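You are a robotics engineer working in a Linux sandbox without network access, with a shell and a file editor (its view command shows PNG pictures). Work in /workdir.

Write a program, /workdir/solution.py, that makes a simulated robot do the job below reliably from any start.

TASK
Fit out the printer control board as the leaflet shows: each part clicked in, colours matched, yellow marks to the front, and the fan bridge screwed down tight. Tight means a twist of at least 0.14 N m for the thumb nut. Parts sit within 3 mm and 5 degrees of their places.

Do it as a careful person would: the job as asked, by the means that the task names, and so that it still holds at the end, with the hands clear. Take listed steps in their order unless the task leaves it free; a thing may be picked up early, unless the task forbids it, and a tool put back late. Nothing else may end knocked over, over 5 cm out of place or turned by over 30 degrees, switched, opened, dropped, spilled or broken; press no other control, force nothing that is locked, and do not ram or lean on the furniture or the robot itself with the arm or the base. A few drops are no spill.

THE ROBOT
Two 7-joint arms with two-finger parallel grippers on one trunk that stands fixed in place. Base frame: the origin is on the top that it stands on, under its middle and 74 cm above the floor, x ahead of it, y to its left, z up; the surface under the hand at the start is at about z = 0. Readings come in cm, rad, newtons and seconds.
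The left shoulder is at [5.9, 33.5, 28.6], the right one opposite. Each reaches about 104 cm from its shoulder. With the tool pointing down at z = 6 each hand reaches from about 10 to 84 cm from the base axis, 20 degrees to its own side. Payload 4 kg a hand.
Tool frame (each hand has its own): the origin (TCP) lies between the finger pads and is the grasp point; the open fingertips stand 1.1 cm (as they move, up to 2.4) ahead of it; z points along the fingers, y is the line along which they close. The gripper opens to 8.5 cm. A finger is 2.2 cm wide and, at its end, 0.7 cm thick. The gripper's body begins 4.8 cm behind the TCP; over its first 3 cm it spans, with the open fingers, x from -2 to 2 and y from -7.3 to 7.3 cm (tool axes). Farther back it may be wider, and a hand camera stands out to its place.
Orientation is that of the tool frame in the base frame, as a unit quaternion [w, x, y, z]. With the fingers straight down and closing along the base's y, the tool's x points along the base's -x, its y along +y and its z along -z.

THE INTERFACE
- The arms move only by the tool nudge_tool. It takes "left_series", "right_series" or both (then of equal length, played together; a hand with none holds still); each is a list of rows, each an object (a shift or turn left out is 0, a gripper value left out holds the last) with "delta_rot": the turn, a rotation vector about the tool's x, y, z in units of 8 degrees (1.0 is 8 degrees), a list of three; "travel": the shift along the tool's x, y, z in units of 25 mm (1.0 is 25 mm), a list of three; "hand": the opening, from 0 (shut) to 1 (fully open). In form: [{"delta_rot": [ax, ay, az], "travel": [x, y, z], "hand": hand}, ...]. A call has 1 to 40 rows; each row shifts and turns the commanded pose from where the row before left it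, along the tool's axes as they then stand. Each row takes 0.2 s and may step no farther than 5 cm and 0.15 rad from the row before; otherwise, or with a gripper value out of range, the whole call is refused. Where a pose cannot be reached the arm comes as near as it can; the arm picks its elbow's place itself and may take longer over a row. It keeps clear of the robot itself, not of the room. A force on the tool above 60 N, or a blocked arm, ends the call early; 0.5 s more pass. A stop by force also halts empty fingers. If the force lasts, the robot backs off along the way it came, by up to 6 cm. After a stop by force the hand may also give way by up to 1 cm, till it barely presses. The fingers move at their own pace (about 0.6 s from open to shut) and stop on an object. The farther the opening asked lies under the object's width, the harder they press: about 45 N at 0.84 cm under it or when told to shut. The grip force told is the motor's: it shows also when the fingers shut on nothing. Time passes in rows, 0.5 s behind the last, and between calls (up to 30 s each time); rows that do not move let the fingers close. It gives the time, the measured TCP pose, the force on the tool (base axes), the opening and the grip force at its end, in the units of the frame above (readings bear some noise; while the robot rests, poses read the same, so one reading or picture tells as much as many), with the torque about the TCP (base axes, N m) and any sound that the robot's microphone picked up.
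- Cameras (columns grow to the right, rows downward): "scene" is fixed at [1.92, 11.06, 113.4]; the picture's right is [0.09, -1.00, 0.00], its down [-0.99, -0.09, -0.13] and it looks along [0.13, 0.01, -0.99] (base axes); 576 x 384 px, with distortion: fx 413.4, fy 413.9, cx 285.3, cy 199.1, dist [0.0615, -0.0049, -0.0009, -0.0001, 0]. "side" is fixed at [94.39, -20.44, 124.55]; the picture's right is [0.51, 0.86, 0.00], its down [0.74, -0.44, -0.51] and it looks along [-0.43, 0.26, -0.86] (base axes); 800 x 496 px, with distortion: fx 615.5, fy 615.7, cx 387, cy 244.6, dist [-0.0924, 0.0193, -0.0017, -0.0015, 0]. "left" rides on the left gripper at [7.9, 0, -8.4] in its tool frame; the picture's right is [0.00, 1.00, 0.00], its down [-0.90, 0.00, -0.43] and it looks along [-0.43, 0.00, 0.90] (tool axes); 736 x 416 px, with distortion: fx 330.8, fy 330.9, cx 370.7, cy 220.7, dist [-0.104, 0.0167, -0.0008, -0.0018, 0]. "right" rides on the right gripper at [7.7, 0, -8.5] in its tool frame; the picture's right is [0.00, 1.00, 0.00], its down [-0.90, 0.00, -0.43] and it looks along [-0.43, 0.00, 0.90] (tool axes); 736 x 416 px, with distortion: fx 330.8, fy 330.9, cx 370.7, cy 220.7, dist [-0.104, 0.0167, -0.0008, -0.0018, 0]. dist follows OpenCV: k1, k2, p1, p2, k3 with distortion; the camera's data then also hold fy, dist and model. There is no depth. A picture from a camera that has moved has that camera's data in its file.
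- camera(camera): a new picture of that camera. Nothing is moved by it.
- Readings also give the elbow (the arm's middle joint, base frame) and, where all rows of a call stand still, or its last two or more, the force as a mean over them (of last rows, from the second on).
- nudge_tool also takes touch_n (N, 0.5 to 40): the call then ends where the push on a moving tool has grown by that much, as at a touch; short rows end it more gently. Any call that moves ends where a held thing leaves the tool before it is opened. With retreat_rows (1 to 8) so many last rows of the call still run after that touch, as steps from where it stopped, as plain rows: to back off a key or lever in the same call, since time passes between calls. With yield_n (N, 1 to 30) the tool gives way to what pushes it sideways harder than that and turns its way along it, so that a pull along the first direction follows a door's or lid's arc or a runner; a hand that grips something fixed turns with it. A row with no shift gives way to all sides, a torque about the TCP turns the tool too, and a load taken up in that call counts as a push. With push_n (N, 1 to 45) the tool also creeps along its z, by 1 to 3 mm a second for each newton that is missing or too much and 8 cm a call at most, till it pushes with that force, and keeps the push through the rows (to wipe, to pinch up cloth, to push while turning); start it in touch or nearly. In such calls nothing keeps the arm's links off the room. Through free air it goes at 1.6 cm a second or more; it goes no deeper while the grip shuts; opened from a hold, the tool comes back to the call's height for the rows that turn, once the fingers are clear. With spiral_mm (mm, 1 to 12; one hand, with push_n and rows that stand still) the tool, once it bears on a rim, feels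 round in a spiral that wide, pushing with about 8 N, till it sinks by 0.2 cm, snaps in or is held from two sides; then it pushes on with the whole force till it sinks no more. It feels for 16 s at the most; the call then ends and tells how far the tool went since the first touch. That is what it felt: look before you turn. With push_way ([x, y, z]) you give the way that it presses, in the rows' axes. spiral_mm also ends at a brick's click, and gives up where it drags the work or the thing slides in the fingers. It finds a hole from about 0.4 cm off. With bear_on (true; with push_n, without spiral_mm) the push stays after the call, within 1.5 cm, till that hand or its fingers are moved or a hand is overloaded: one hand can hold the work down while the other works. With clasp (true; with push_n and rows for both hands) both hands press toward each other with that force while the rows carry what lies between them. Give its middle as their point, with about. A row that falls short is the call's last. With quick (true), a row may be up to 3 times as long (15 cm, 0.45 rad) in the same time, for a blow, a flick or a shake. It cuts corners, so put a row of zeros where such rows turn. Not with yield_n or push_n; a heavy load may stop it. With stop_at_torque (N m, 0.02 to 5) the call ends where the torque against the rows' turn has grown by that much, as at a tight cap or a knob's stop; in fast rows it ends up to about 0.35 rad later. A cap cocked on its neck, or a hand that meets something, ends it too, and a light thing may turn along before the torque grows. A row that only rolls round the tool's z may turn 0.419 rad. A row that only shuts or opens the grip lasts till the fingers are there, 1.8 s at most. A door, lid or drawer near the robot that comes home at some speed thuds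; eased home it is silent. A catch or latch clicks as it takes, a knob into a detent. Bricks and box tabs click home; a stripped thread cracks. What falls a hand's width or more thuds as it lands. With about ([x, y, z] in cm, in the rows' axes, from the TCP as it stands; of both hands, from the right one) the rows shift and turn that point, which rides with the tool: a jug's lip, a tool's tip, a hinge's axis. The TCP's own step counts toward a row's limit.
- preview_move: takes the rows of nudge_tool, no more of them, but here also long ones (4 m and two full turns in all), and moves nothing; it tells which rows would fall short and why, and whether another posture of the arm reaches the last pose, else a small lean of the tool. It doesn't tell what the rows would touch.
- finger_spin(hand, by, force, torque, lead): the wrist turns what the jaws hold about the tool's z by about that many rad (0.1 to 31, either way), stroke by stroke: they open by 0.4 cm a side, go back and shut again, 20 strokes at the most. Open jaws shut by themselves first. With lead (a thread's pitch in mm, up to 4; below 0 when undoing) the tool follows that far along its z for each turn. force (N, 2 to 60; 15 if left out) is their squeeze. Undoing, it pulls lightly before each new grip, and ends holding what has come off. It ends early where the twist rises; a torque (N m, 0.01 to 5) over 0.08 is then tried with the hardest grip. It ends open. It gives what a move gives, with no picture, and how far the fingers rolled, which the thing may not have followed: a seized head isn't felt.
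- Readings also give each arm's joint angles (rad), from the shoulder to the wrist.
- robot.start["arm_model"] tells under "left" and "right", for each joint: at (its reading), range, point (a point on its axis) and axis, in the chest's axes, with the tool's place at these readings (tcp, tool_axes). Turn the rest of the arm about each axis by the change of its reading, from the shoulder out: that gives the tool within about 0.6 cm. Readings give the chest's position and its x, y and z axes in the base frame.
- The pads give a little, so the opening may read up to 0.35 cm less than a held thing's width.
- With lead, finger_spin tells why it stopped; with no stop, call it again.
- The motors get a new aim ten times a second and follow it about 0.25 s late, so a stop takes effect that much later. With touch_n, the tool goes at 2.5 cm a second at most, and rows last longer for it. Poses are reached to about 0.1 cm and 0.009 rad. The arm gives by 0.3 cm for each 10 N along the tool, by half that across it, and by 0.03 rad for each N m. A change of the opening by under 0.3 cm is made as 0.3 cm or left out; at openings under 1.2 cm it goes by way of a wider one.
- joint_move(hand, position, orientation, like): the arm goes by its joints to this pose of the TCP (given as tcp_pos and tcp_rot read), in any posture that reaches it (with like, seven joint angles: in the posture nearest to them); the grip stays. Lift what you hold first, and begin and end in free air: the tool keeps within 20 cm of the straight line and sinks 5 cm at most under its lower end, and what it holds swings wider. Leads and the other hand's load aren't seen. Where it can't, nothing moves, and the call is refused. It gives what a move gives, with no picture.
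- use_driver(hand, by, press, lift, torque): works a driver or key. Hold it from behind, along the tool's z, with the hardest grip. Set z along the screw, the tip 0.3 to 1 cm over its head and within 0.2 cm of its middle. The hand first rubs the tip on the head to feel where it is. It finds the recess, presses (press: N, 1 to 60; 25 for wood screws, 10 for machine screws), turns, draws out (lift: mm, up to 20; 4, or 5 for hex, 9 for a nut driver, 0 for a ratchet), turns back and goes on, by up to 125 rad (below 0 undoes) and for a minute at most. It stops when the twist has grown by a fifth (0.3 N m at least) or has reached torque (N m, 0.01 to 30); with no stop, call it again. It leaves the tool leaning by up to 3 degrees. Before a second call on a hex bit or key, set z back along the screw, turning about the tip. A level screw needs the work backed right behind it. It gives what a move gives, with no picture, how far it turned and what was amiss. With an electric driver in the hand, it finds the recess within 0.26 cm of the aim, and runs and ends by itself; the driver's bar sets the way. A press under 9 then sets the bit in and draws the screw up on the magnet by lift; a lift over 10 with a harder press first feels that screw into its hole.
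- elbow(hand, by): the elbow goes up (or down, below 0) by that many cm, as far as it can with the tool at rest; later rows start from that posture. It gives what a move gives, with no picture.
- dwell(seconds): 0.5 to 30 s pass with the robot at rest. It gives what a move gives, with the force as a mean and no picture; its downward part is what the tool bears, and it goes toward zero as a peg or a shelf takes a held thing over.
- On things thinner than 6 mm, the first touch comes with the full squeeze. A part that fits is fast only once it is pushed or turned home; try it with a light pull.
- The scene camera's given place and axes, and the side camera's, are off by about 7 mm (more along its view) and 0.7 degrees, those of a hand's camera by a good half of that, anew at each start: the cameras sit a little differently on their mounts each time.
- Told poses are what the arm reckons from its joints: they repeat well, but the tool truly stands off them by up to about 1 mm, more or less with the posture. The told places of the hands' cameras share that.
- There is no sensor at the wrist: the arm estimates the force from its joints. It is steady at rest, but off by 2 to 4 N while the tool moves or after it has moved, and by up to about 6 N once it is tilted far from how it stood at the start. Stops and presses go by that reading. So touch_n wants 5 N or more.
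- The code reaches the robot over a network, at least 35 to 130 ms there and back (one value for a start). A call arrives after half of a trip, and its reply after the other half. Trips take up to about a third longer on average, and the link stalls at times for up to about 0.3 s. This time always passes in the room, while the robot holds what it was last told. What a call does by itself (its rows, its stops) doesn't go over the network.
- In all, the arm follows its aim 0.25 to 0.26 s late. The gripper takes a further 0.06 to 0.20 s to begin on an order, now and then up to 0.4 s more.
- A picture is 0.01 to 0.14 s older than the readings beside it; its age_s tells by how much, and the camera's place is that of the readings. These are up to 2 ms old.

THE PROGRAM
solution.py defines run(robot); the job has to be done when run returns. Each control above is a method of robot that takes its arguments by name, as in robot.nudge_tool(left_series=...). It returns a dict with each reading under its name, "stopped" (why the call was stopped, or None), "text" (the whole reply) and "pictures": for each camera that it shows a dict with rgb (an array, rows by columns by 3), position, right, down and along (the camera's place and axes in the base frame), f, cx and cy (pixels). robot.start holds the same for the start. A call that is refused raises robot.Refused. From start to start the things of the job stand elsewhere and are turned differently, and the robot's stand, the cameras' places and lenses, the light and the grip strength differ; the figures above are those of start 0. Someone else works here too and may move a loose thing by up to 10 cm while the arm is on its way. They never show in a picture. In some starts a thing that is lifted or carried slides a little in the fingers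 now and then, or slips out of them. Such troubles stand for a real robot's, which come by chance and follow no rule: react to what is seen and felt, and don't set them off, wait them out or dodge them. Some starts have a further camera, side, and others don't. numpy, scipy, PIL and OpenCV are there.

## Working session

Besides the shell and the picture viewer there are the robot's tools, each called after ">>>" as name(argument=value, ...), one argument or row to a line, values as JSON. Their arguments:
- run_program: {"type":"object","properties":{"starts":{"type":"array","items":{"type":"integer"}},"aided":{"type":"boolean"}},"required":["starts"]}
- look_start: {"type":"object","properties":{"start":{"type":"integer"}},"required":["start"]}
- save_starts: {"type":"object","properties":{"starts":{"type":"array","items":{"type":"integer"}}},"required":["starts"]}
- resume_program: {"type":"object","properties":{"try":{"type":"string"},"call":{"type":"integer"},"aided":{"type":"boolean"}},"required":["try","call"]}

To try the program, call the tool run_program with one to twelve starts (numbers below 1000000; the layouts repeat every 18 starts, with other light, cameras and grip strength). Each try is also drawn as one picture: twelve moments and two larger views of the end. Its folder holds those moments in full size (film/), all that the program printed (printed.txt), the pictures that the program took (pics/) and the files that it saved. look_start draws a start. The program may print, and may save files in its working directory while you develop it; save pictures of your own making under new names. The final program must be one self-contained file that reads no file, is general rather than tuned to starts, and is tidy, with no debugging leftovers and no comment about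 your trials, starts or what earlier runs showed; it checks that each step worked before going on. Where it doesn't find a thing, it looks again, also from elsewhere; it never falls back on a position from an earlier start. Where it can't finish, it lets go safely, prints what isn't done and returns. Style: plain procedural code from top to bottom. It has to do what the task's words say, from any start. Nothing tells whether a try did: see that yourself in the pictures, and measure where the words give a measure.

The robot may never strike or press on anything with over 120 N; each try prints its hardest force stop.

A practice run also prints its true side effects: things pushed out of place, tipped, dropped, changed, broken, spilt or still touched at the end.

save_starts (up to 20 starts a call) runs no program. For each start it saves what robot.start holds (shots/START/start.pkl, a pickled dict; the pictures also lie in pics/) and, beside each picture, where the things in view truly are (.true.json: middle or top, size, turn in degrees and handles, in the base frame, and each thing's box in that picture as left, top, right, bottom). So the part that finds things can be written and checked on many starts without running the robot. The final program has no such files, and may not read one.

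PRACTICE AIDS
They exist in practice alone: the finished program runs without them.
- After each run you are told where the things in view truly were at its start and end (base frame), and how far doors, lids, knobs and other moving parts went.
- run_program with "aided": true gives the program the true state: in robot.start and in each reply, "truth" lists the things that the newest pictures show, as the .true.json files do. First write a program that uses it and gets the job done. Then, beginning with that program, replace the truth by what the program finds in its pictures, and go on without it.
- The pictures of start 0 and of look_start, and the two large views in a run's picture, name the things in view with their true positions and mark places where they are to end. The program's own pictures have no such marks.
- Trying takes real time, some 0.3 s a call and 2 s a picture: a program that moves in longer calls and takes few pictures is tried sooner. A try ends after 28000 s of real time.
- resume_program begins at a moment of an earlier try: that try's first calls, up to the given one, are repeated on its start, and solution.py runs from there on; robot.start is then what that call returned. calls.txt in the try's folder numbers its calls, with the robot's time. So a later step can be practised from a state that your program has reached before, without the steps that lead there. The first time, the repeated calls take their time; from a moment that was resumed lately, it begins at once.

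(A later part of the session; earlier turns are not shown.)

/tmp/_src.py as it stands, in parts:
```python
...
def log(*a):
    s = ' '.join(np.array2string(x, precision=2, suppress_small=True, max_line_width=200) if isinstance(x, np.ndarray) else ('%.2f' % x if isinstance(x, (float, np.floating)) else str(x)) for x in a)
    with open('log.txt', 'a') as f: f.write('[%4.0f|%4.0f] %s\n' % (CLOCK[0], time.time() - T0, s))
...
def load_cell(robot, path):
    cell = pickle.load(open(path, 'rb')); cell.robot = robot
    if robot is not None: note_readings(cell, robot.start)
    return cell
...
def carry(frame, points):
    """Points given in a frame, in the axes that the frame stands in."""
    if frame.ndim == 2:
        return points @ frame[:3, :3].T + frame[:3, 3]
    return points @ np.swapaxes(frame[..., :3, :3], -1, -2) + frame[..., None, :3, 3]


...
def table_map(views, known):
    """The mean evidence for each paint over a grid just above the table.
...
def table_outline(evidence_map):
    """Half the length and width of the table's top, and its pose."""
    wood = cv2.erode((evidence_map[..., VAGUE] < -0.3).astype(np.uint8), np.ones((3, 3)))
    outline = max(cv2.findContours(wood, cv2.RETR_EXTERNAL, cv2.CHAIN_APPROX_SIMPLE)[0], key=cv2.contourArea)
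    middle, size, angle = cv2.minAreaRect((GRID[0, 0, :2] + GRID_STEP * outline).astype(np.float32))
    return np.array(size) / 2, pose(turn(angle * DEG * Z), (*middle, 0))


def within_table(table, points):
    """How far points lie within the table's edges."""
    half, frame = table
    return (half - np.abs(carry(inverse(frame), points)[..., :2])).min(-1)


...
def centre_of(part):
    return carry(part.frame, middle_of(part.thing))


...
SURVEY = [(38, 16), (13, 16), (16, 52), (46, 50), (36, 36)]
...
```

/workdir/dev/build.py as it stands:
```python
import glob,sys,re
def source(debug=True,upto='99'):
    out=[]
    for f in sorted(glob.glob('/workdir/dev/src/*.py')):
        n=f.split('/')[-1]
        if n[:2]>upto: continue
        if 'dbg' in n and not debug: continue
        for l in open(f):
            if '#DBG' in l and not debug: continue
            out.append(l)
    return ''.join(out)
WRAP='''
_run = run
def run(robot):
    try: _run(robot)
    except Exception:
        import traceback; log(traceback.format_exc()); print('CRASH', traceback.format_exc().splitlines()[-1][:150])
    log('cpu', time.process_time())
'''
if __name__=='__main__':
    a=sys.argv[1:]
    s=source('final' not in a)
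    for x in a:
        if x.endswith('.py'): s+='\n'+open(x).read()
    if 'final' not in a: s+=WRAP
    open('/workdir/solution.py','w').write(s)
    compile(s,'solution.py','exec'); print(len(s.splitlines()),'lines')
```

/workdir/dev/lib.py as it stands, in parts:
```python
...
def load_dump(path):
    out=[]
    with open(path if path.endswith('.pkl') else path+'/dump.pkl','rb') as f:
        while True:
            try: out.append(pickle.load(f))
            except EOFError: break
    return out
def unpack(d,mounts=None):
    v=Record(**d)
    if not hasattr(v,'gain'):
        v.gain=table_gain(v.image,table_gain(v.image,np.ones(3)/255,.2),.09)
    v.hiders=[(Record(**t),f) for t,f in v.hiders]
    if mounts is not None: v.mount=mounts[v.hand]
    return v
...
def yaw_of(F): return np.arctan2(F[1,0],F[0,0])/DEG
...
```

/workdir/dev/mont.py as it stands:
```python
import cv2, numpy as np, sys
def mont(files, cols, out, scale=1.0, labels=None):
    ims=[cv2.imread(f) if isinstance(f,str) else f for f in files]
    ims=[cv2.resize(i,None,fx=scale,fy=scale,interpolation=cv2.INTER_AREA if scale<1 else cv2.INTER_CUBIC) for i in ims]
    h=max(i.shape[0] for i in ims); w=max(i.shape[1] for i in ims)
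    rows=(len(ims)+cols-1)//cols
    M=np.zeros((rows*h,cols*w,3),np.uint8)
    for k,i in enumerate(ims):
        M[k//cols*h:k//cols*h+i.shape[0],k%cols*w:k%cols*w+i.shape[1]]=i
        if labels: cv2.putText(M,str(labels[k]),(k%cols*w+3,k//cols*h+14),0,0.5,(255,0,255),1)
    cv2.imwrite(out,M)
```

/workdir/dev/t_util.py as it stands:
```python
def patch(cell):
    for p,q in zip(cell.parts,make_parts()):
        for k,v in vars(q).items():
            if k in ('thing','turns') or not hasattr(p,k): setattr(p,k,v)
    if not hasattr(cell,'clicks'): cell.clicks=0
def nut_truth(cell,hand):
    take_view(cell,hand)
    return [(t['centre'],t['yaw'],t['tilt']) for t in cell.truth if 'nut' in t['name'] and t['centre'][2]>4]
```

View /tmp/a.png

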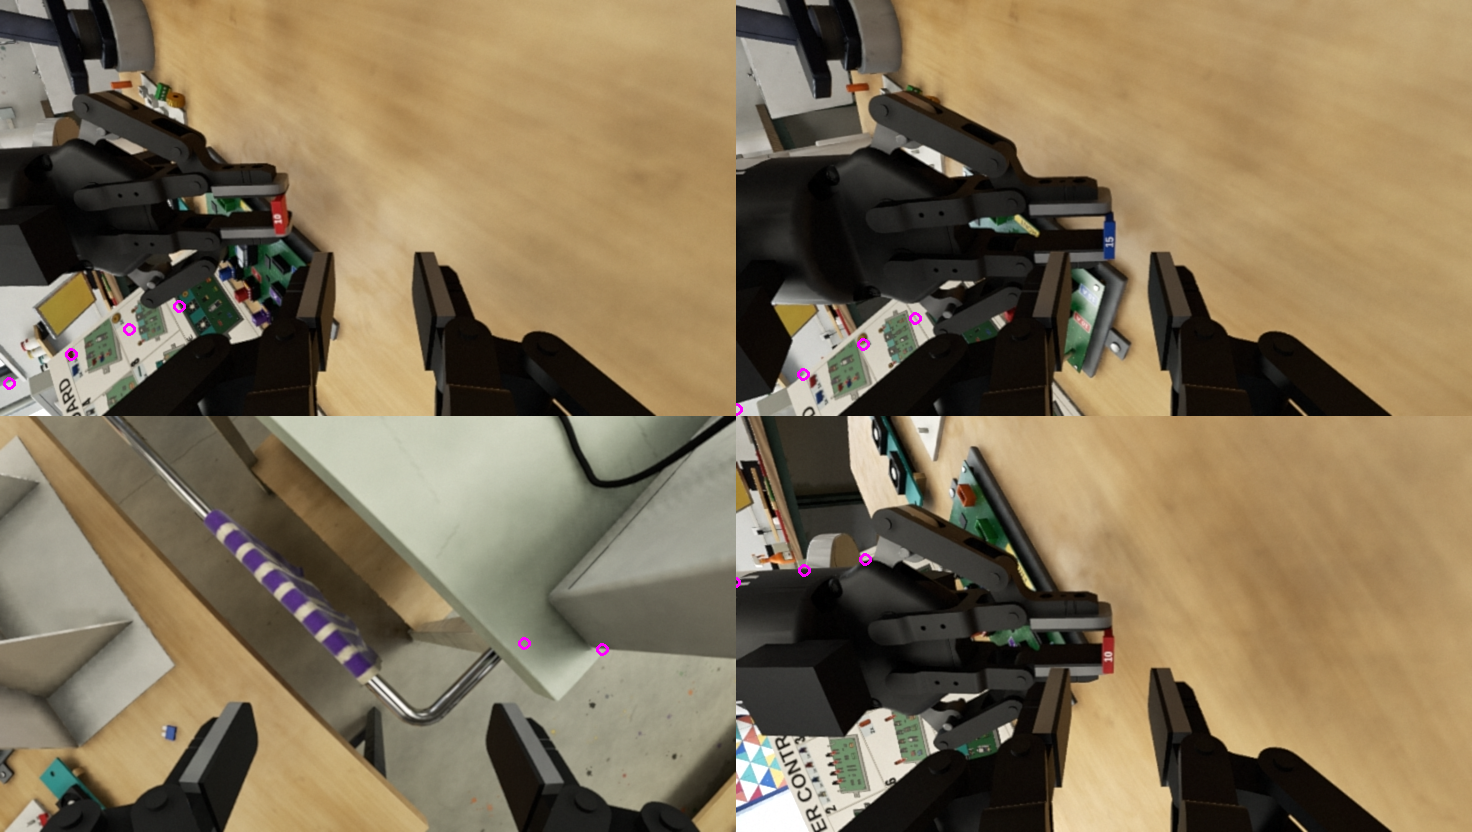

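>>> resume_program(
  try="019_start122",
  call=533,
)

```text
start 122: the program ran to its end; ended at 848 s after 2 calls; force stops 1, the hardest at 61 N; side effects: none; picture: runs/022_start122/film.png
truly, at the start (base frame, cm): orange spacer middle [8.6, 20.2, 1.7], turned 6.0 degrees; orange spacer middle [-2.4, -18.6, 1.7], turned -42.0 degrees; fan bridge middle [20.7, -12.2, 2.1], turned -135.0 degrees; purple stepper driver middle [59.6, 29.2, 0.7], turned -125.0 degrees; red stepper driver middle [50.7, 21.1, 0.7], turned -40.0 degrees; blue stepper driver middle [51.2, 56.2, 0.7], turned 61.0 degrees; white stepper driver middle [43.9, 47.0, 0.7], turned 46.0 degrees; processor module middle [52.7, 32.2, 0.7], turned 52.0 degrees; black relay middle [34.8, 29.9, 0.8], turned 1.0 degrees; red fuse middle [19.6, -2.3, 0.8], turned 16.0 degrees; blue fuse middle [33.4, -22.7, 0.2], turned -10.0 degrees; green terminal block middle [10.5, 2.8, 1.0], turned 133.0 degrees; orange terminal block middle [25.9, -25.2, 0.7], turned -106.0 degrees; thumb nut middle [-1.0, -9.8, 0.7], turned 125.0 degrees; thumb nut middle [14.1, 7.0, 1.0], turned 35.0 degrees; leaflet middle [53.1, -3.4, 13.3], turned -142.0 degrees
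truly, at the end (base frame, cm): orange spacer middle [8.6, 20.2, 1.7], turned 6.0 degrees; orange spacer middle [-2.4, -18.6, 1.7], turned -42.0 degrees; fan bridge middle [22.2, -12.7, 2.1], turned -144.0 degrees; purple stepper driver middle [41.6, 14.6, 3.0], turned -135.0 degrees; red stepper driver middle [38.9, 11.9, 3.0], turned -135.0 degrees; blue stepper driver middle [36.2, 9.2, 3.0], turned -135.0 degrees; white stepper driver middle [33.5, 6.5, 3.0], turned -135.0 degrees; black relay middle [32.2, 11.7, 2.9], turned -135.0 degrees; red fuse middle [33.5, 22.7, 2.9], turned 24.0 degrees; blue fuse middle [33.4, -22.7, 0.2], turned -10.0 degrees; green terminal block middle [10.0, 3.3, 0.7], turned 132.0 degrees; orange terminal block middle [24.9, -15.5, 0.7], turned -105.0 degrees; thumb nut middle [-1.0, -9.8, 0.7], turned 125.0 degrees; thumb nut middle [14.1, 7.0, 1.0], turned 35.0 degrees; laminator plug middle [57.5, -69.8, 33.0], turned 135.0 degrees; leaflet middle [53.1, -3.8, 13.3], turned -142.0 degrees
left joints [-0.246, 1.131, -1.169, 2.318, 2.217, 1.042, -2.149] tool [48.2  9.8  5.1] [ 0.51 -0.28 -0.81] force [1.4 0.6 1.1]
    board 1.58 ball 128 [46.5 15.8  8.8] 1.9
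    leaflet 2.89 ball 63 [50.1  8.3  3.9] 0.0
    foot 3.47 ball 59 [48.9  8.5  3. ] 0.0
right joints [-0.716, 0.234, -0.093, 1.716, -0.62, 0.251, -1.475] tool [ 60.7 -67.3  41.2] [ 0.76 -0.36 -0.54] force [-4.  -2.   2.5]
clock: 847.8
left_tcp_pos: [48.2, 9.79, 5.14]
left_tcp_rot: [0.12, 0.947, -0.097, 0.281]
left_contact_force: [1.4, 0.6, 1.1]
left_wrist_torque: [-0.23, 0.22, -0.06]
left_finger_gap: 0.0
left_gripper_force: 27.4
left_joint angles: [-0.246, 1.131, -1.169, 2.318, 2.217, 1.042, -2.149]
left_elbow: [42.4, 43.08, 47.12]
right_tcp_pos: [60.69, -67.26, 41.25]
right_tcp_rot: [0.369, -0.217, 0.85, -0.305]
right_contact_force: [-4.0, -2.0, 2.5]
right_wrist_torque: [0.17, -0.15, 0.36]
right_finger_gap: 3.08
right_gripper_force: 0.0
right_joint angles: [-0.716, 0.234, -0.093, 1.716, -0.62, 0.251, -1.475]
r
```

>>> resume_program(
  try="019_start122",
  call=848,
)

```text
start 122: the program ran to its end; ended at 1301 s after 2 calls; force stops 5, the hardest at 94 N; side effects: none; picture: runs/023_start122/film.png
truly, at the start (base frame, cm): orange spacer middle [8.6, 20.2, 1.7], turned 6.0 degrees; orange spacer middle [-2.4, -18.6, 1.7], turned -42.0 degrees; fan bridge middle [20.7, -12.2, 2.1], turned -135.0 degrees; purple stepper driver middle [59.6, 29.2, 0.7], turned -125.0 degrees; red stepper driver middle [50.7, 21.1, 0.7], turned -40.0 degrees; blue stepper driver middle [51.2, 56.2, 0.7], turned 61.0 degrees; white stepper driver middle [43.9, 47.0, 0.7], turned 46.0 degrees; processor module middle [52.7, 32.2, 0.7], turned 52.0 degrees; black relay middle [34.8, 29.9, 0.8], turned 1.0 degrees; red fuse middle [19.6, -2.3, 0.8], turned 16.0 degrees; blue fuse middle [33.4, -22.7, 0.2], turned -10.0 degrees; green terminal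 block middle [10.5, 2.8, 1.0], turned 133.0 degrees; orange terminal block middle [25.9, -25.2, 0.7], turned -106.0 degrees; thumb nut middle [-1.0, -9.8, 0.7], turned 125.0 degrees; thumb nut middle [14.1, 7.0, 1.0], turned 35.0 degrees; leaflet middle [53.1, -3.4, 13.3], turned -142.0 degrees
truly, at the end (base frame, cm): orange spacer middle [8.6, 20.2, 1.7], turned 6.0 degrees; orange spacer middle [-2.4, -18.6, 1.7], turned -42.0 degrees; fan bridge middle [22.2, -12.6, 2.1], turned -144.0 degrees; purple stepper driver middle [41.6, 14.6, 3.0], turned -135.0 degrees; red stepper driver middle [38.9, 11.9, 3.0], turned -135.0 degrees; blue stepper driver middle [36.2, 9.2, 3.0], turned -135.0 degrees; white stepper driver middle [33.5, 6.5, 3.0], turned -135.0 degrees; black relay middle [32.2, 11.7, 2.9], turned -135.0 degrees; red fuse middle [33.5, 22.7, 2.9], turned 24.0 degrees; blue fuse middle [33.4, -22.7, 0.2], turned -10.0 degrees; green terminal block middle [10.0, 3.3, 0.7], turned 132.0 degrees; orange terminal block middle [24.9, -15.5, 0.7], turned -105.0 degrees; thumb nut middle [-1.0, -9.8, 0.7], turned 125.0 degrees; thumb nut middle [14.1, 7.0, 1.0], turned 35.0 degrees; white parts holder middle [33.4, 25.0, 2.6], turned -65.0 degrees; rubber stamp middle [31.8, 85.6, 3.9], turned -45.0 degrees
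left joints [-1.564, 0.194, 0.01, 2.166, -0.48, 0.871, -0.796] tool [17.  62.5 18.6] [ 0.35 -0.03 -0.94] force [0.2 0.8 1. ]
right joints [-1.695, -1.164, -2.077, 1.464, -1.932, 1.056, -1.368] tool [40.1 33.1  9.5] [ 0.09  0.69 -0.72] force [-3.3  0.8  0.4]
clock: 1301.1
left_tcp_pos: [16.95, 62.49, 18.61]
left_tcp_rot: [0.177, 0.215, 0.96, 0.026]
left_contact_force: [0.2, 0.8, 1.0]
left_mean force: [0.17, 0.87, 1.02]
left_wrist_torque: [-0.14, -0.07, 0.17]
left_finger_gap: 0.0
left_gripper_force: 27.8
left_joint angles: [-1.564, 0.194, 0.01, 2.166, -0.48, 0.871, -0.796]
left_elbow: [5.49, 41.11, 69.91]
right_tcp_pos: [40.1, 33.1, 9.54]
right_tcp_rot: [0.298, -0.652, 0.657, 0.231]
right_contact_force: [-3.3, 0.8, 0.4]
right_mean force: [-3.19, 1.01, 0.21]
right_wrist_torque: [-0.26, -0.5, -0.24]
right_finger_gap: 0.0
right_gripper_force: 26.9
rig
```

```bash
cd /workdir/dev; export OMP_NUM_THREADS=1; cat ed.py; cat chain.py; ls /workdir/runs | tr '\n' ' '; grep -h -A1 "went since" /workdir/runs/01[789]_*/log.txt | grep -B1 "push 8 {'spiral_mm': 3" | grep -o "first touch': [^}]*" | tr '\n' ' ' | sed "s/first touch'://g"; echo; grep -h "of 0.95" /workdir/runs/01[789]_*/log.txt | sed 's/.*sunk to//; s/of 0.95//' | tr '\n' ' '
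```

```text
def sub(f,a,b,n=1):
    f='/workdir/dev/src/'+f; s=open(f).read(); assert s.count(a)>=1,(f,a); open(f,'w').write(s.replace(a,b) if n==0 else s.replace(a,b,n))
def between(f,start,end,new):
    f='/workdir/dev/src/'+f; s=open(f).read(); i=s.index(start); j=s.index(end,i+1) if end else len(s); open(f,'w').write(s[:i]+new+s[j:])
from lib import *
import lib; lib.log=lambda *a: None; lib.rows_fall_short=lambda *a: False
exec(open('t_util.py').read())
def prep(k):
    cell=pickle.load(open('/tmp/cell_%d.pkl'%k,'rb')); patch(cell); cell.setbacks=0; cell.random=np.random.default_rng(0)
    for h in cell.hands:
        h.held=None; t=pose(DOWN,(35,h.side*30,30))
        i,j=postures(h,t[None]); h.joints=j[0]; h.tool=t; h.gap=2
    return cell
def chain(cell,part,gauge=True):
    """returns a code string"""
    out=''
    for attempt in range(3):
        ch=plan_pick(cell,part,None)
        if not ch: return out+'N'
        hand,posture,tool,width,opening=ch[0]
        j0=[h.joints for h in cell.hands]
        hand.held,part.in_hand,hand.gap=part,inverse(tool),width-0.1
        lean=np.arccos(min(1,-(part.frame@tool)[2,2]))/DEG
        out+=hand.name[0]+('%d'%lean if lean>30 else '')
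        if not len(ways_to_seat(cell,hand).grip):
            hv=plan_hand_over(cell,hand)
            if not hv:
                out+='D'
                ways=[w for w in resting_ways(part.thing) if tool[:3,2]@w>np.cos(58*DEG)]
                hand.held=None
                if not ways: return out+'?'
                way=min(ways,key=lambda w:-abs(w[2]) if is_reversible(part.thing) else w[2])
                part.frame=squared_up(part.thing,pose(turn_onto(way,-Z),open_spots(cell,0.,1)[0]+(corners_of(part.thing)@way).max()*Z)); continue
            frame,tool,width,_,_=hv[0]; hand.held=None; hand=other_of(cell,hand)
            hand.held,part.in_hand,hand.gap=part,inverse(tool),width-0.1
            out+='h%.1f'%(bounds(part.thing)[1][2]-abs(carry(tool,finger_tip(width)*Z)[2]) if not is_reversible(part.thing) else 0)+('^' if frame[2,3]>9 else '')
        w=ways_to_seat(cell,hand)
        if not len(w.grip): hand.held=None; return out+'X'
        if gauge and not on_studs(part):
            s=bare_spot(cell,hand,w.seat[0]); out+='g-' if s is None else 'g%d'%np.linalg.norm((s-w.seat[0])[:2,3])
        hand.held=None; return out
    return out+'L'
if __name__=='__main__':
    for k in map(int,sys.argv[1:]):
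        cell=prep(k); o=[]; t0=time.time()
        for part in cell.parts:
            o.append(chain(cell,part)); part.frame=cell.board@part.place; part.fitted=True
        print(k,' '.join(o),'%.0fs'%(time.time()-t0),flush=True)
002_start0 003_start0 005_start0 005_start18 006_start0 008_start36 008_start37 008_start38 008_start39 008_start40 008_start41 008_start42 008_start43 008_start44 008_start45 008_start46 008_start47 009_start41 010_start48 010_start49 010_start50 010_start51 010_start52 010_start53 010_start54 011_start54 012_start54 012_start55 012_start68 012_start72 012_start74 013_start54 014_start90 014_start91 014_start92 014_start93 014_start94 014_start95 014_start96 014_start97 014_start98 015_start91 016_start96 017_start100 017_start99 018_start101 018_start102 018_start103 018_start104 018_start105 018_start106 018_start107 018_start109 018_start110 018_start111 018_start112 018_start114 019_start119 019_start120 019_start121 019_start122 019_start123 019_start124 019_start125 019_start127 019_start128 019_start129 019_start130 019_start132 020_start122 021_start122 022_start122 023_start122  [-0.01, -0.05, -0.07]  [-0.03, 0.03, -0.06]  [-0.02, 0.0, -0.04]  [0.02, -0.19, -0.08]  [-0.02, -0.04, -0.09]  [-0.03, 0.04, -0.04]  [-0.01, -0.03, -0.05]  [0.0, 0.01, -0.05]  [-0.01, -0.04, -0.03]  [-0.07, 0.0, -0.1]  [-0.02, 0.0, -0.04]  [-0.02, -0.05, -0.07]  [0.06, 0.07, -0.09]  [0.0, -0.04, -0.01]  [-0.01, -0.03, -0.08]  [0.27, -0.13, -0.56]  [0.0, 0.18, -0.2]  [-0.02, -0.05, -0.03]  [-0.01, -0.02, -0.05]  [0.02, -0.04, -0.1]  [-0.12, 0.04, 0.03]  [-0.25, 0.12, -0.42]  [0.08, 0.12, -0.03]  [-0.01, 0.03, -0.04]  [-0.02, -0.03, -0.05]  [-0.02, -0.03, -0.03]  [-0.01, 0.18, -0.46]  [0.01, -0.02, -0.06]  [0.02, 0.01, -0.11]  [-0.01, -0.06, -0.02]  [-0.04, -0.07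, -0.41]  [-0.28, -0.05, -0.54]  [0.14, 0.16, -0.26]  [-0.02, -0.04, -0.03]  [0.08, 0.07, -0.11]  [-0.03, -0.04, -0.04]  [-0.05, -0.19, -0.5]  [0.0, 0.02, -0.04]  [0.04, -0.04, -0.11]  [-0.09, -0.17, -0.4]  [-0.04, -0.02, -0.07]  [-0.02, -0.01, -0.09]  [-0.11, -0.04, -0.42]  [0.01, -0.01, -0.03]  [-0.11, -0.2, -0.45]  [0.0, 0.1, -0.03]  [-0.03, 0.03, -0.03] 
 [ 0.1  -0.05  0.55]   [ 0.09 -0.05  0.56]   [0.06 0.08 0.54]   [0.3  0.06 0.46]   [-0.02 -0.07  0.48]   [-0.12 -0.04  0.57]   [0.1  0.   0.55]   [-0.02 -0.05  0.58]   [-0.09  0.01  0.48]   [ 0.04 -0.07  0.5 ]   [-0.07  0.01  0.5 ]   [0.09 0.05 0.48]   [-0.04  0.13  0.46]   [ 0.07 -0.06  0.5 ]   [ 0.06 -0.02  0.51]   [0.08 0.19 0.47]   [-0.24  0.08  0.39]   [ 0.04 -0.11  0.5 ]   [0.04 0.03 0.54]   [-0.02 -0.01  0.46]   [-0.11 -0.15  0.58]   [0.04 0.05 0.48]   [0.   0.1  0.48]   [-0.11 -0.15  0.57]   [-0.23  0.02  0.59]   [-0.02 -0.04  0.54]   [ 0.04 -0.03  0.6 ]   [-0.06  0.02  0.51]   [-0.07  0.03  0.5 ]   [0.01 0.08 0.51]   [-0.03  0.02  0.49]   [ 0.08 -0.04  0.53]   [ 0.04 -0.04  0.6 ]   [ 0.06 -0.2   0.47]   [-0.13  0.06  0.29]   [ 0.08 -0.02  0.55]   [-0.12  0.08  0.49]   [0.07 0.01 0.51]   [0.12 0.01 0.49]   [-0.03  0.21  0.53]   [0.03 0.15 0.42]   [ 0.17 -0.07  0.59]   [0.07 0.03 0.5 ]   [0.05 0.01 0.54]   [ 0.07 -0.18  0.53]   [0.04 0.04 0.6 ]   [ 0.19 -0.06  0.53]   [-0.13  0.06  0.56]   [-0.1  -0.15  0.52]  
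```

```bash
cd /workdir/dev; export OMP_NUM_THREADS=1; cat > /tmp/m.py <<'E'
from lib import *
seen=set()
for d in sorted(glob.glob('/workdir/runs/01[4789]_start*'))[::-1]:
    s=int(d.split('start')[1]); 
    if s%18 in seen or not os.path.exists(d+'/studied.pkl'): continue
    seen.add(s%18)
    cell=load_cell(None,d+'/studied.pkl')
    D=[x for nm,c,x in load_dump(d) if nm=='view']
    V=[unpack(x) for x in D[:10]]
    inner=[V[k] for k in (0,1,5,6)]
    t=table_outline(table_map(inner,[cell.furniture['trunk'],cell.furniture['mast']]))
    sp=np.array([(x,sd*y,0.) for sd in (1,-1) for x,y in SURVEY[2:]])
    out=[]
    for x in D:
        for th,f in x['hiders'][2:]:
            L=th['middle'][0,2]*2; P=carry(f,np.array([[0,0,0],[0,0,L]])); out.append(within_table(cell.table,P).min()-th['half'][0,0])
    out=np.array(out)
    print(s%18,'full',(cell.table[0]*2).round(),cell.table[1][:2,3].round(),round(yaw_of(cell.table[1])),'inner',(t[0]*2).round(),t[1][:2,3].round(),round(yaw_of(t[1])),within_table(t,sp).round(),'out',np.percentile(out,[0,1,5]).round(),'parts',min(within_table(cell.table,centre_of(p)) for p in cell.parts if p.frame is not None).round())
E
PYTHONPATH=.:$PYTHONPATH python3 /tmp/m.py | cut -c1-220
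```

```text
6 full [130.  73.] [33. 20.] 90 inner [ 73. 114.] [33. 11.] 0 [16. 18. 32. -7. -5.  9.] out [-33. -32. -17.] parts 16.0
4 full [126.  78.] [30. 22.] 90 inner [109.  78.] [30. 14.] 90 [ 17.  19.  33. -12. -10.   4.] out [-36. -30. -18.] parts 18.0
3 full [151.  74.] [32. 10.] 90 inner [132.  66.] [28.  2.] 90 [17. 15. 25. 12. 14. 24.] out [-25. -11.  -1.] parts 17.0
2 full [ 73. 130.] [33. 20.] 0 inner [ 65. 114.] [28. 11.] 1 [16. 14. 24. -6. -5. 10.] out [-35. -30. -16.] parts 16.0
1 full [126.  76.] [28. 22.] 90 inner [ 73. 108.] [27. 14.] 0 [ 16.  17.  27. -12. -10.   4.] out [-33. -31. -11.] parts 11.0
17 full [126.  76.] [28. 22.] 90 inner [108.  74.] [27. 14.] 90 [ 17.  18.  28. -12. -10.   4.] out [-36. -34. -14.] parts 15.0
16 full [126.  80.] [30. 22.] 90 inner [ 79. 109.] [29. 14.] 2 [ 16.  19.  32. -12. -10.   4.] out [-24. -20. -11.] parts 20.0
15 full [151.  73.] [33. 10.] 90 inner [ 70. 135.] [29.  1.] 5 [15. 14. 25. 16. 15. 30.] out [-31. -26. -22.] parts 10.0
14 full [128.  80.] [38. 16.] 45 inner [ 70. 122.] [25.  7.] 0 [16. 14. 24.  2.  4. 18.] out [-41. -30. -22.] parts 11.0
13 full [126.  74.] [27. 22.] 90 inner [108.  74.] [27. 14.] 90 [ 17.  18.  29. -12. -10.   4.] out [-28. -22. -16.] parts 12.0
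12 full [126.  78.] [30. 22.] 90 inner [ 78. 109.] [30. 14.] 0 [ 17.  19.  33. -12. -10.   4.] out [-35. -32. -24.] parts 14.0
11 full [152.  74.] [32. 10.] 90 inner [130.  65.] [28.  3.] 90 [16. 15. 25. 10. 12. 24.] out [-29. -11.   0.] parts 12.0
9 full [ 73. 141.] [33. 15.] 0 inner [ 73. 123.] [33.  7.] 0 [16. 18. 32.  2.  4. 18.] out [-21. -20. -12.] parts 18.0
10 full [140.  74.] [33. 15.] 90 inner [123.  65.] [28.  7.] 90 [17. 15. 25.  2.  4. 18.] out [-6. -5. -1.] parts 14.0Traceback (most recent call last):
  File "/tmp/m.py", line 8, in <module>
    D=[x for nm,c,x in load_dump(d) if nm=='view']
                       ~~~~~~~~~^^^
  File "/workdir/dev/lib.py", line 24, in load_dump
    with open(path if path.endswith('.pkl') else path+'/dump.pkl','rb') as f:
         ~~~~^^^^^^^^^^^^^^^^^^^^^^^^^^^^^^^^^^^^^^^^^^^^^^^^^^^^^^^^^^
FileNotFoundError: [Errno 2] No such file or directory: '/workdir/runs/014_start98/dump.pkl'
```

```bash
cd /workdir/runs; for d in 01[4789]_start*; do [ -f $d/log.txt ] && grep -v "reply\|saved" $d/log.txt | awk -v d=$d '/SLIPPED/{f=1; printf "%s ", d; n=0} f&&/search/{n++; if(n==1){s=$0; sub(/.*search/,"",s); printf "%s", s}} f&&/looked/{s=$0; sub(/.*looked/,"",s); print " ->", n, s; f=0} f&&/GAVE UP/{print " GAVE UP"; f=0}'; done | cut -c1-170
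```

```text
014_start90  fan bridge [ 51.52 -19.83   0.  ] -> 1  right 2 [ 51.46 -19.95   1.05] tilt 1.42 colours 2.83 edges 0.75
014_start91  blue fuse [ 39.88 -25.65   0.  ] -> 2  left 2 [21.05 28.48  1.12] tilt 19.18 colours 1.22 edges 0.88
014_start91  orange terminal block [51.18 25.1   0.  ] -> 1  left 2 [40.2  26.13  0.75] tilt 90.00 colours 3.15 edges 0.43
014_start91  orange terminal block [29.28  7.81  0.  ] -> 1  right 2 [37.08  4.34  0.7 ] tilt 90.00 colours 2.86 edges 0.56
014_start92  relay [47.19 -4.39  0.  ] -> 1  right 2 [43.78  0.94  1.11] tilt 180.00 colours 2.26 edges 0.73
014_start92  left thumb nut [39.21 23.32  0.  ] GAVE UP
014_start92  right thumb nut [39.02  4.86  0.  ] GAVE UP
014_start94  white stepper driver [30.35 30.62  0.  ] -> 1  left 2 [35.99 39.19  0.99] tilt 97.51 colours 0.87 edges 0.77
014_start95  purple stepper driver [35.42 21.07  0.  ] -> 1  left 2 [26.45 37.51  0.71] tilt 103.09 colours 3.30 edges 0.69
014_start96  purple stepper driver [15.19 17.3   0.  ] -> 1  left 2 [15.92 15.41  0.71] tilt 103.09 colours 2.32 edges 0.72
018_start102  purple stepper driver [ 42.11 -10.8    0.  ] -> 1  right 2 [ 38.41 -11.38   1.3 ] tilt 121.15 colours 2.14 edges 0.81
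018_start102  fan bridge [34.01 19.26  0.  ] -> 1  left 2 [34.14 19.18  5.72] tilt 0.55 colours 4.14 edges 0.79
018_start104  blue fuse [ 37.72 -32.35   0.  ] -> 1  right 2 [ 31.95 -22.98   0.21] tilt 86.68 colours 3.93 edges 0.91
018_start105  red stepper driver [36.39 17.05  0.  ] -> 1  left 2 [35.78 16.74  0.71] tilt 103.09 colours 2.61 edges 0.63
018_start105  red stepper driver [36.86 17.51  0.  ] GAVE UP
018_start105  left thumb nut [ 41.1  -55.43   0.  ] -> 1  right 2 [ 41.19 -55.22   0.66] tilt 0.65 colours 3.11 edges 0.39
018_start105  left thumb nut [39.73  2.2   0.  ] -> 1  right 2 [43.67 -3.    0.79] tilt 19.82 colours 2.54 edges 0.23
018_start109  purple stepper driver [38.27  8.9   0.  ] -> 1  left 2 [35.89 11.86  0.71] tilt 103.09 colours 2.95 edges 0.77
018_start109  left thumb nut [32.05  0.69  0.  ] -> 1  right 2 [32.54 -0.85  0.66] tilt 0.65 colours 2.87 edges 0.44
018_start111  blue fuse [ 37.87 -29.04   0.  ] -> 1  right 2 [ 45.78 -32.54   0.49] tilt 103.87 colours 3.37 edges 0.66
018_start114  purple stepper driver [23.29  2.82  0.  ] -> 1  right 2 [22.82  4.52  0.71] tilt 103.09 colours 2.97 edges 0.73
018_start114  white stepper driver [39.54  8.27  0.  ] -> 1  left 2 [39.17  8.33  3.15] tilt 0.33 colours 2.58 edges 0.90
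018_start114  red fuse [21.58  3.55  0.  ] -> 1  right 2 [16.69 -0.34  0.21] tilt 86.68 colours 4.44 edges 0.98
019_start120  orange terminal block [27.11 12.94  0.  ] -> 1  left 2 [-11.45  19.8    1.1 ] tilt 43.52 colours -0.99 edges 0.39
019_start120  right thumb nut [55.27 -7.38  0.  ] -> 1  right 2 [55.41 -7.53  0.66] tilt 0.65 colours 2.85 edges 0.31
019_start121  blue stepper driver [51.62 -9.1   0.  ] -> 1  right 2 [54.81 -8.94  0.84] tilt 117.45 colours 2.12 edges 0.60
019_start121  white stepper driver [48.21 55.3   0.  ] -> 1  left 2 [52.33 65.84  0.71] tilt 103.09 colours 2.92 edges 0.96
019_start121  relay [23.87 13.88  0.  ] -> 1  left 2 [24.59 16.14  3.96] tilt 162.96 colours 1.99 edges 0.40
019_start121  right thumb nut [  3.23 -15.65   0.  ] -> 1  right 2 [  1.48 -15.78   1.07] tilt 90.00 colours 2.05 edges 0.36
019_start122  red fuse [34.68 32.07  0.  ] -> 1  left 2 [24.21 28.39  0.21] tilt 86.68 colours 3.53 edges 0.92
019_start122  fan bridge [34.82  7.63  0.  ] -> 1  left 2 [36.19 -1.06  0.52] tilt 164.57 colours 2.65 edges 0.76
019_start123  right thumb nut [ 39.03 -15.35   0.  ] GAVE UP
019_start124  fan bridge [43.82  7.2   0.  ] -> 1  right 2 [44.31  3.41  1.85] tilt 6.76 colours 2.63 edges 0.84
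019_start132  processor module [36.91 12.27  0.  ] -> 1  left 2 [40.88  6.06  2.49] tilt 81.74 colours 1.77 edges 0.26
019_start132  processor module [22.67 12.38  0.  ] -> 1  left 2 [20.81  4.92  0.64] tilt 180.00 colours 2.44 edges 0.68
019_start132  processor module [43.15 -8.39  0.  ] -> 1  right 2 [ 52.76 -14.94   0.88] tilt 165.56 colours 2.66 edges 0.80
019_start132  blue fuse [ 29.12 -27.69   0.  ] -> 1  right 2 [ 28.67 -26.24   0.21] tilt 86.68 colours 3.51 edges 0.88
```

```bash
cd /workdir/runs; for d in 019_start122 019_start124 018_start102; do echo $d; awk '/==== fan bridge/{f=1} f' $d/log.txt | sed "s/, 'hardest press.*//" | grep -v "reply {'hardest" | head -14 | cut -c1-210; done; grep -h -A3 "==== fan" 01[89]*/log.txt | grep "pick plan" | cut -c15-150
```

```text
019_start122
[1469|2364] ==== fan bridge
[1474|2375]    looked right 2 [ 20.67 -12.29   2.09] tilt 0.31 colours 3.52 edges 0.87
[1474|2378]    pick plan right value 8.83 hold 0.97 bite 0.38 direct 5.00 pass 0.00 w 4.40 5.50 lean 0.31 jaw [ 0. -1.  0.] way [ 0.  0. -1.] 8
[1484|2388]    before grip [ 0.01 -0.03  0.  ] 2.81 0.94
[1492|2395]    grip right 4.39 for 4.40
[1494|2400]    in hand [ 0.03 -0.02 -0.  ] [0.08 0.21 0.05] colours 3.27 edges 0.88 [5.29 4.55]
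[1497|2403]    reply {'stopped': 'stopped in row 7 (right hand): the held thing left the tool; the commanded pose is now the measured one'
[1497|2403]    SLIPPED Slipped()
[1497|2403]    search fan bridge [34.82  7.63  0.  ]
[1515|2428]    looked left 2 [36.19 -1.06  0.52] tilt 164.57 colours 2.65 edges 0.76
[1515|2430]    NO PICK
[1515|2430]    shove plan 0 []
[1524|2442]    looked left 2 [36.3  -1.15  0.62] tilt 179.13 colours 2.49 edges 0.81
[1524|2445]    NO PICK
019_start124
[1173|1903] ==== fan bridge
[1178|1913]    looked right 2 [49.31 -9.03  2.06] tilt 0.33 colours 3.38 edges 0.84
[1178|1915]    pick plan right value 8.95 hold 0.97 bite 0.38 direct 5.00 pass 0.00 w 4.40 5.50 lean 0.33 jaw [0. 1. 0.] way [-0. -0. -1.] 8
[1186|1922]    before grip [ 0.02  0.02 -0.  ] 3.19 0.91
[1194|1929]    grip right 4.40 for 4.40
[1196|1934]    in hand [-0.02  0.   -0.  ] [ 0.05 -0.19  0.04] colours 2.92 edges 0.85 [4.89 4.17]
[1202|1941]    reply {'stopped': 'stopped in row 5 (right hand): the held thing left the tool; the commanded pose is now the measured one'}
[1202|1941]    SLIPPED Slipped()
[1202|1941]    search fan bridge [43.82  7.2   0.  ]
[1219|1977]    looked right 2 [44.31  3.41  1.85] tilt 6.76 colours 2.63 edges 0.84
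[1219|1980]    pick plan right value 7.53 hold 0.91 bite 0.85 direct 3.98 pass 0.00 w 4.40 5.50 lean 13.02 jaw [0. 1. 0.] way [ 0.34  0.   -0.94] 8
[1227|1988]    before grip [-0.03 -0.01 -0.  ] 2.77 0.85
[1234|1995]    grip right 4.40 for 4.40
[1236|1999]    in hand [-0.07  0.02  0.03] [ 0.12 -0.08 -0.21] colours 2.12 edges 0.80 [4.01 3.26]
018_start102
[2789|5220] ==== fan bridge
[2794|5233]    looked right 2 [ 40.65 -19.45   1.52] tilt 10.14 colours 2.58 edges 0.91
[2794|5234]    pick plan right value 8.94 hold 0.97 bite 0.38 direct 5.00 pass 0.00 w 4.40 5.50 lean 10.14 jaw [0. 1. 0.] way [-0. -0. -1.] 8
[2800|5243]    before grip [0.   0.02 0.  ] 2.89 0.95
[2805|5250]    grip right 4.40 for 4.40
[2808|5256]    in hand [-0.    0.02 -0.03] [ 0.11  0.23 -0.15] colours 3.32 edges 0.93 [5.42 4.7 ]
[2819|5275]    reply {'stopped': 'stopped in row 30 (right hand): the held thing left the tool; the commanded pose is now the measured one'}
[2819|5275]    SLIPPED Slipped()
[2819|5275]    search fan bridge [34.01 19.26  0.  ]
[2834|5313]    looked left 2 [34.14 19.18  5.72] tilt 0.55 colours 4.14 edges 0.79
[2834|5315]    pick plan left value 9.02 hold 0.97 bite 0.38 direct 5.00 pass 0.00 w 4.40 5.50 lean 0.55 jaw [0. 1. 0.] way [-0. -0. -1.] 8
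[2842|5326]    before grip [ 0.01 -0.04 -0.  ] 3.13 0.84
[2848|5333]    grip left 4.40 for 4.40
[2850|5340]    in hand [-0.03  0.01 -0.  ] [ 0.06 -0.16 -0.07] colours 2.76 edges 0.82 [4.68 3.87]
 pick plan right value 8.97 hold 0.97 bite 0.38 direct 5.00 pass 0.00 w 4.40 5.50 lean 0.22 jaw [ 0. -1.  0.] way [ 0.  0. -1.] 8
 pick plan right value 8.94 hold 0.97 bite 0.38 direct 5.00 pass 0.00 w 4.40 5.50 lean 10.14 jaw [0. 1. 0.] way [-0. -0. -1.] 8
 pick plan left value 8.89 hold 0.94 bite 0.38 direct 4.99 pass 0.00 w 4.40 5.50 lean 4.85 jaw [0. 1. 0.] way [-0. -0. -1.] 8
 pick plan left value 8.41 hold 0.97 bite 0.38 direct 5.00 pass 0.00 w 4.40 5.50 lean 0.28 jaw [0. 1. 0.] way [-0. -0. -1.] 8
 pick plan right value 8.97 hold 0.97 bite 0.38 direct 5.00 pass 0.00 w 4.40 5.50 lean 1.30 jaw [ 0. -1.  0.] way [ 0.  0. -1.] 4
 pick plan right value 8.99 hold 0.97 bite 0.38 direct 5.00 pass 0.00 w 4.40 5.50 lean 0.28 jaw [0. 1. 0.] way [-0. -0. -1.] 8
 pick plan right value 8.91 hold 0.97 bite 0.38 direct 5.00 pass 0.00 w 4.40 5.50 lean 2.14 jaw [ 0. -1.  0.] way [ 0.  0. -1.] 8
 pick plan right value 9.00 hold 0.97 bite 0.38 direct 5.00 pass 0.00 w 4.40 5.50 lean 0.43 jaw [0. 1. 0.] way [-0. -0. -1.] 8
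 pick plan right value 8.99 hold 0.97 bite 0.38 direct 5.00 pass 0.00 w 4.40 5.50 lean 0.40 jaw [ 0. -1.  0.] way [ 0.  0. -1.] 8
 pick plan right value 8.99 hold 0.97 bite 0.38 direct 5.00 pass 0.00 w 4.40 5.50 lean 0.44 jaw [0. 1. 0.] way [-0. -0. -1.] 8
 pick plan right value 8.54 hold 0.87 bite 0.79 direct 4.66 pass 0.00 w 4.00 5.10 lean 0.65 jaw [ 0. -1.  0.] way [ 0.  0. -1.] 8
 pick plan right value 8.95 hold 0.97 bite 0.38 direct 5.00 pass 0.00 w 4.40 5.50 lean 0.19 jaw [0. 1. 0.] way [-0. -0. -1.] 8
 pick plan right value 8.86 hold 0.97 bite 0.38 direct 5.00 pass 0.00 w 4.40 5.50 lean 10.87 jaw [0. 1. 0.] way [-0. -0. -1.] 8
 pick plan left value 8.85 hold 0.94 bite 0.38 direct 4.97 pass 0.00 w 4.40 5.50 lean 4.69 jaw [0. 1. 0.] way [-0. -0. -1.] 8
 pick plan right value 8.90 hold 0.97 bite 0.36 direct 4.99 pass 0.00 w 4.40 5.50 lean 1.84 jaw [ 0. -1.  0.] way [ 0.  0. -1.] 4
 pick plan right value 8.95 hold 0.97 bite 0.38 direct 5.00 pass 0.00 w 4.40 5.50 lean 0.33 jaw [0. 1. 0.] way [-0. -0. -1.] 8
 pick plan right value 8.91 hold 0.97 bite 0.38 direct 5.00 pass 0.00 w 4.40 5.50 lean 2.04 jaw [ 0. -1.  0.] way [ 0.  0. -1.] 8
 pick plan right value 8.95 hold 0.97 bite 0.38 direct 5.00 pass 0.00 w 4.40 5.50 lean 0.29 jaw [ 0. -1.  0.] way [ 0.  0. -1.] 8
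 pick plan right value 8.97 hold 0.97 bite 0.38 direct 5.00 pass 0.00 w 4.40 5.50 lean 0.47 jaw [0. 1. 0.] way [-0. -0. -1.] 8
 pick plan right value 8.90 hold 0.97 bite 0.38 direct 5.00 pass 0.00 w 4.40 5.50 lean 1.64 jaw [0. 1. 0.] way [-0. -0. -1.] 8
 pick plan right value 8.93 hold 0.97 bite 0.38 direct 5.00 pass 0.00 w 4.40 5.50 lean 0.37 jaw [0. 1. 0.] way [-0. -0. -1.] 8
 pick plan right value 8.83 hold 1.12 bite 0.49 direct 4.99 pass 0.00 w 4.00 5.10 lean 0.23 jaw [ 0. -1.  0.] way [ 0.  0. -1.] 8
```

```bash
cd /workdir/runs; cat > /tmp/m.py <<'E'
import glob,re,numpy as np
rows=[];slides=[]
for f in sorted(glob.glob('01[4789]_start*/log.txt')):
    cur=None;name=None;plan=None;ho=None;n=0
    for l in open(f):
        if '====' in l: name=l.split('====')[1].strip()
        m=re.search(r'pick plan .* hold ([\d.]+) bite ([\d.]+)',l)
        if m: plan=['pick',float(m[1]),float(m[2])]
        m=re.search(r'hand-over plan bite \[([\d.]+)',l)
        if m: plan=['take',0,float(m[1])]
        if re.search(r'\]    grip ',l) and plan: cur=[f[:13],name]+plan+[0]; rows.append(cur); plan=None
        if 'SLIPPED' in l and cur: cur[-1]=1; cur=None
        m=re.search(r'(in hand|offered) \[([^\]]*)\] \[([^\]]*)\] colours ([-\d.]+) edges ([\d.]+)',l)
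        if m:
            v=np.array(m[2].split(),float); r=np.array(m[3].split(),float)
            if (np.linalg.norm(v)>.4 or np.abs(r).max()>6) and float(m[5])>.5 and np.abs(r).max()<45: slides.append((f[:13],name[:14],m[1],v.round(2).tolist(),r.round().tolist()))
for kind in ('pick','take'):
  for lo,hi in ((0,.3),(.3,.42),(.42,.6),(.6,.85),(.85,1.2),(1.2,9)):
    r=[x for x in rows if x[2]==kind and lo<=x[4]<hi]
    print(kind,lo,hi,len(r),sum(x[-1] for x in r))
import collections
c=collections.Counter(x[0] for x in rows if x[-1]); print(len(set(x[0] for x in rows)),dict(c))
for s in slides: print(*s)
E
python3 /tmp/m.py | cut -c1-700
```

```text
pick 0 0.3 58 4
pick 0.3 0.42 141 7
pick 0.42 0.6 74 2
pick 0.6 0.85 94 3
pick 0.85 1.2 848 12
pick 1.2 9 181 4
take 0 0.3 1 1
take 0.3 0.42 4 1
take 0.42 0.6 61 1
take 0.6 0.85 65 1
take 0.85 1.2 69 1
take 1.2 9 0 0
35 {'014_start90/l': 1, '014_start91/l': 3, '014_start92/l': 3, '014_start94/l': 1, '014_start95/l': 1, '014_start96/l': 1, '018_start102/': 2, '018_start104/': 1, '018_start105/': 4, '018_start109/': 2, '018_start111/': 1, '018_start114/': 3, '019_start120/': 2, '019_start121/': 4, '019_start122/': 2, '019_start123/': 1, '019_start124/': 1, '019_start132/': 4}
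014_start91/l red stepper dr in hand [0.12, 0.0, 0.08] [-0.0, -8.0, 0.0]
014_start95/l processor modu in hand [-0.05, 0.01, 0.02] [-0.0, 10.0, 0.0]
014_start95/l green terminal offered [0.06, 0.05, 0.16] [-0.0, -6.0, 0.0]
014_start95/l green terminal offered [0.11, 0.04, 0.21] [0.0, -6.0, 0.0]
014_start95/l green terminal offered [-0.0, 0.02, 0.18] [-0.0, -13.0, 0.0]
014_start96/l red fuse in hand [0.06, -0.02, -0.24] [0.0, -7.0, -0.0]
014_start97/l processor modu in hand [-0.05, -0.0, -0.06] [0.0, 8.0, -0.0]
018_start105/ red stepper dr in hand [0.09, -0.0, -0.26] [0.0, -11.0, -0.0]
018_start110/ red stepper dr in hand [0.0, -0.0, -0.45] [-0.0, -7.0, 0.0]
018_start110/ white stepper  in hand [-0.04, -0.0, -0.17] [0.0, -13.0, -0.0]
018_start114/ orange termina in hand [0.11, 0.0, -0.33] [0.0, 7.0, -0.0]
019_start120/ red stepper dr offered [0.37, -0.03, 0.37] [-0.0, 3.0, 0.0]
019_start121/ blue stepper d offered [0.48, -0.11, -0.02] [0.0, -1.0, 0.0]
019_start121/ right thumb nu in hand [-0.19, -0.0, 0.1] [0.0, 6.0, 0.0]
019_start123/ white stepper  in hand [0.21, -0.0, 0.41] [0.0, 2.0, -0.0]
019_start123/ red fuse offered [0.61, -0.75, -0.09] [0.0, 0.0, 0.0]
019_start123/ red fuse offered [0.04, -0.33, -0.39] [0.0, 1.0, -0.0]
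019_start123/ blue fuse offered [0.22, -0.43, -0.22] [0.0, -1.0, -0.0]
019_start123/ green terminal offered [0.24, -0.29, -0.23] [0.0, -0.0, 0.0]
```

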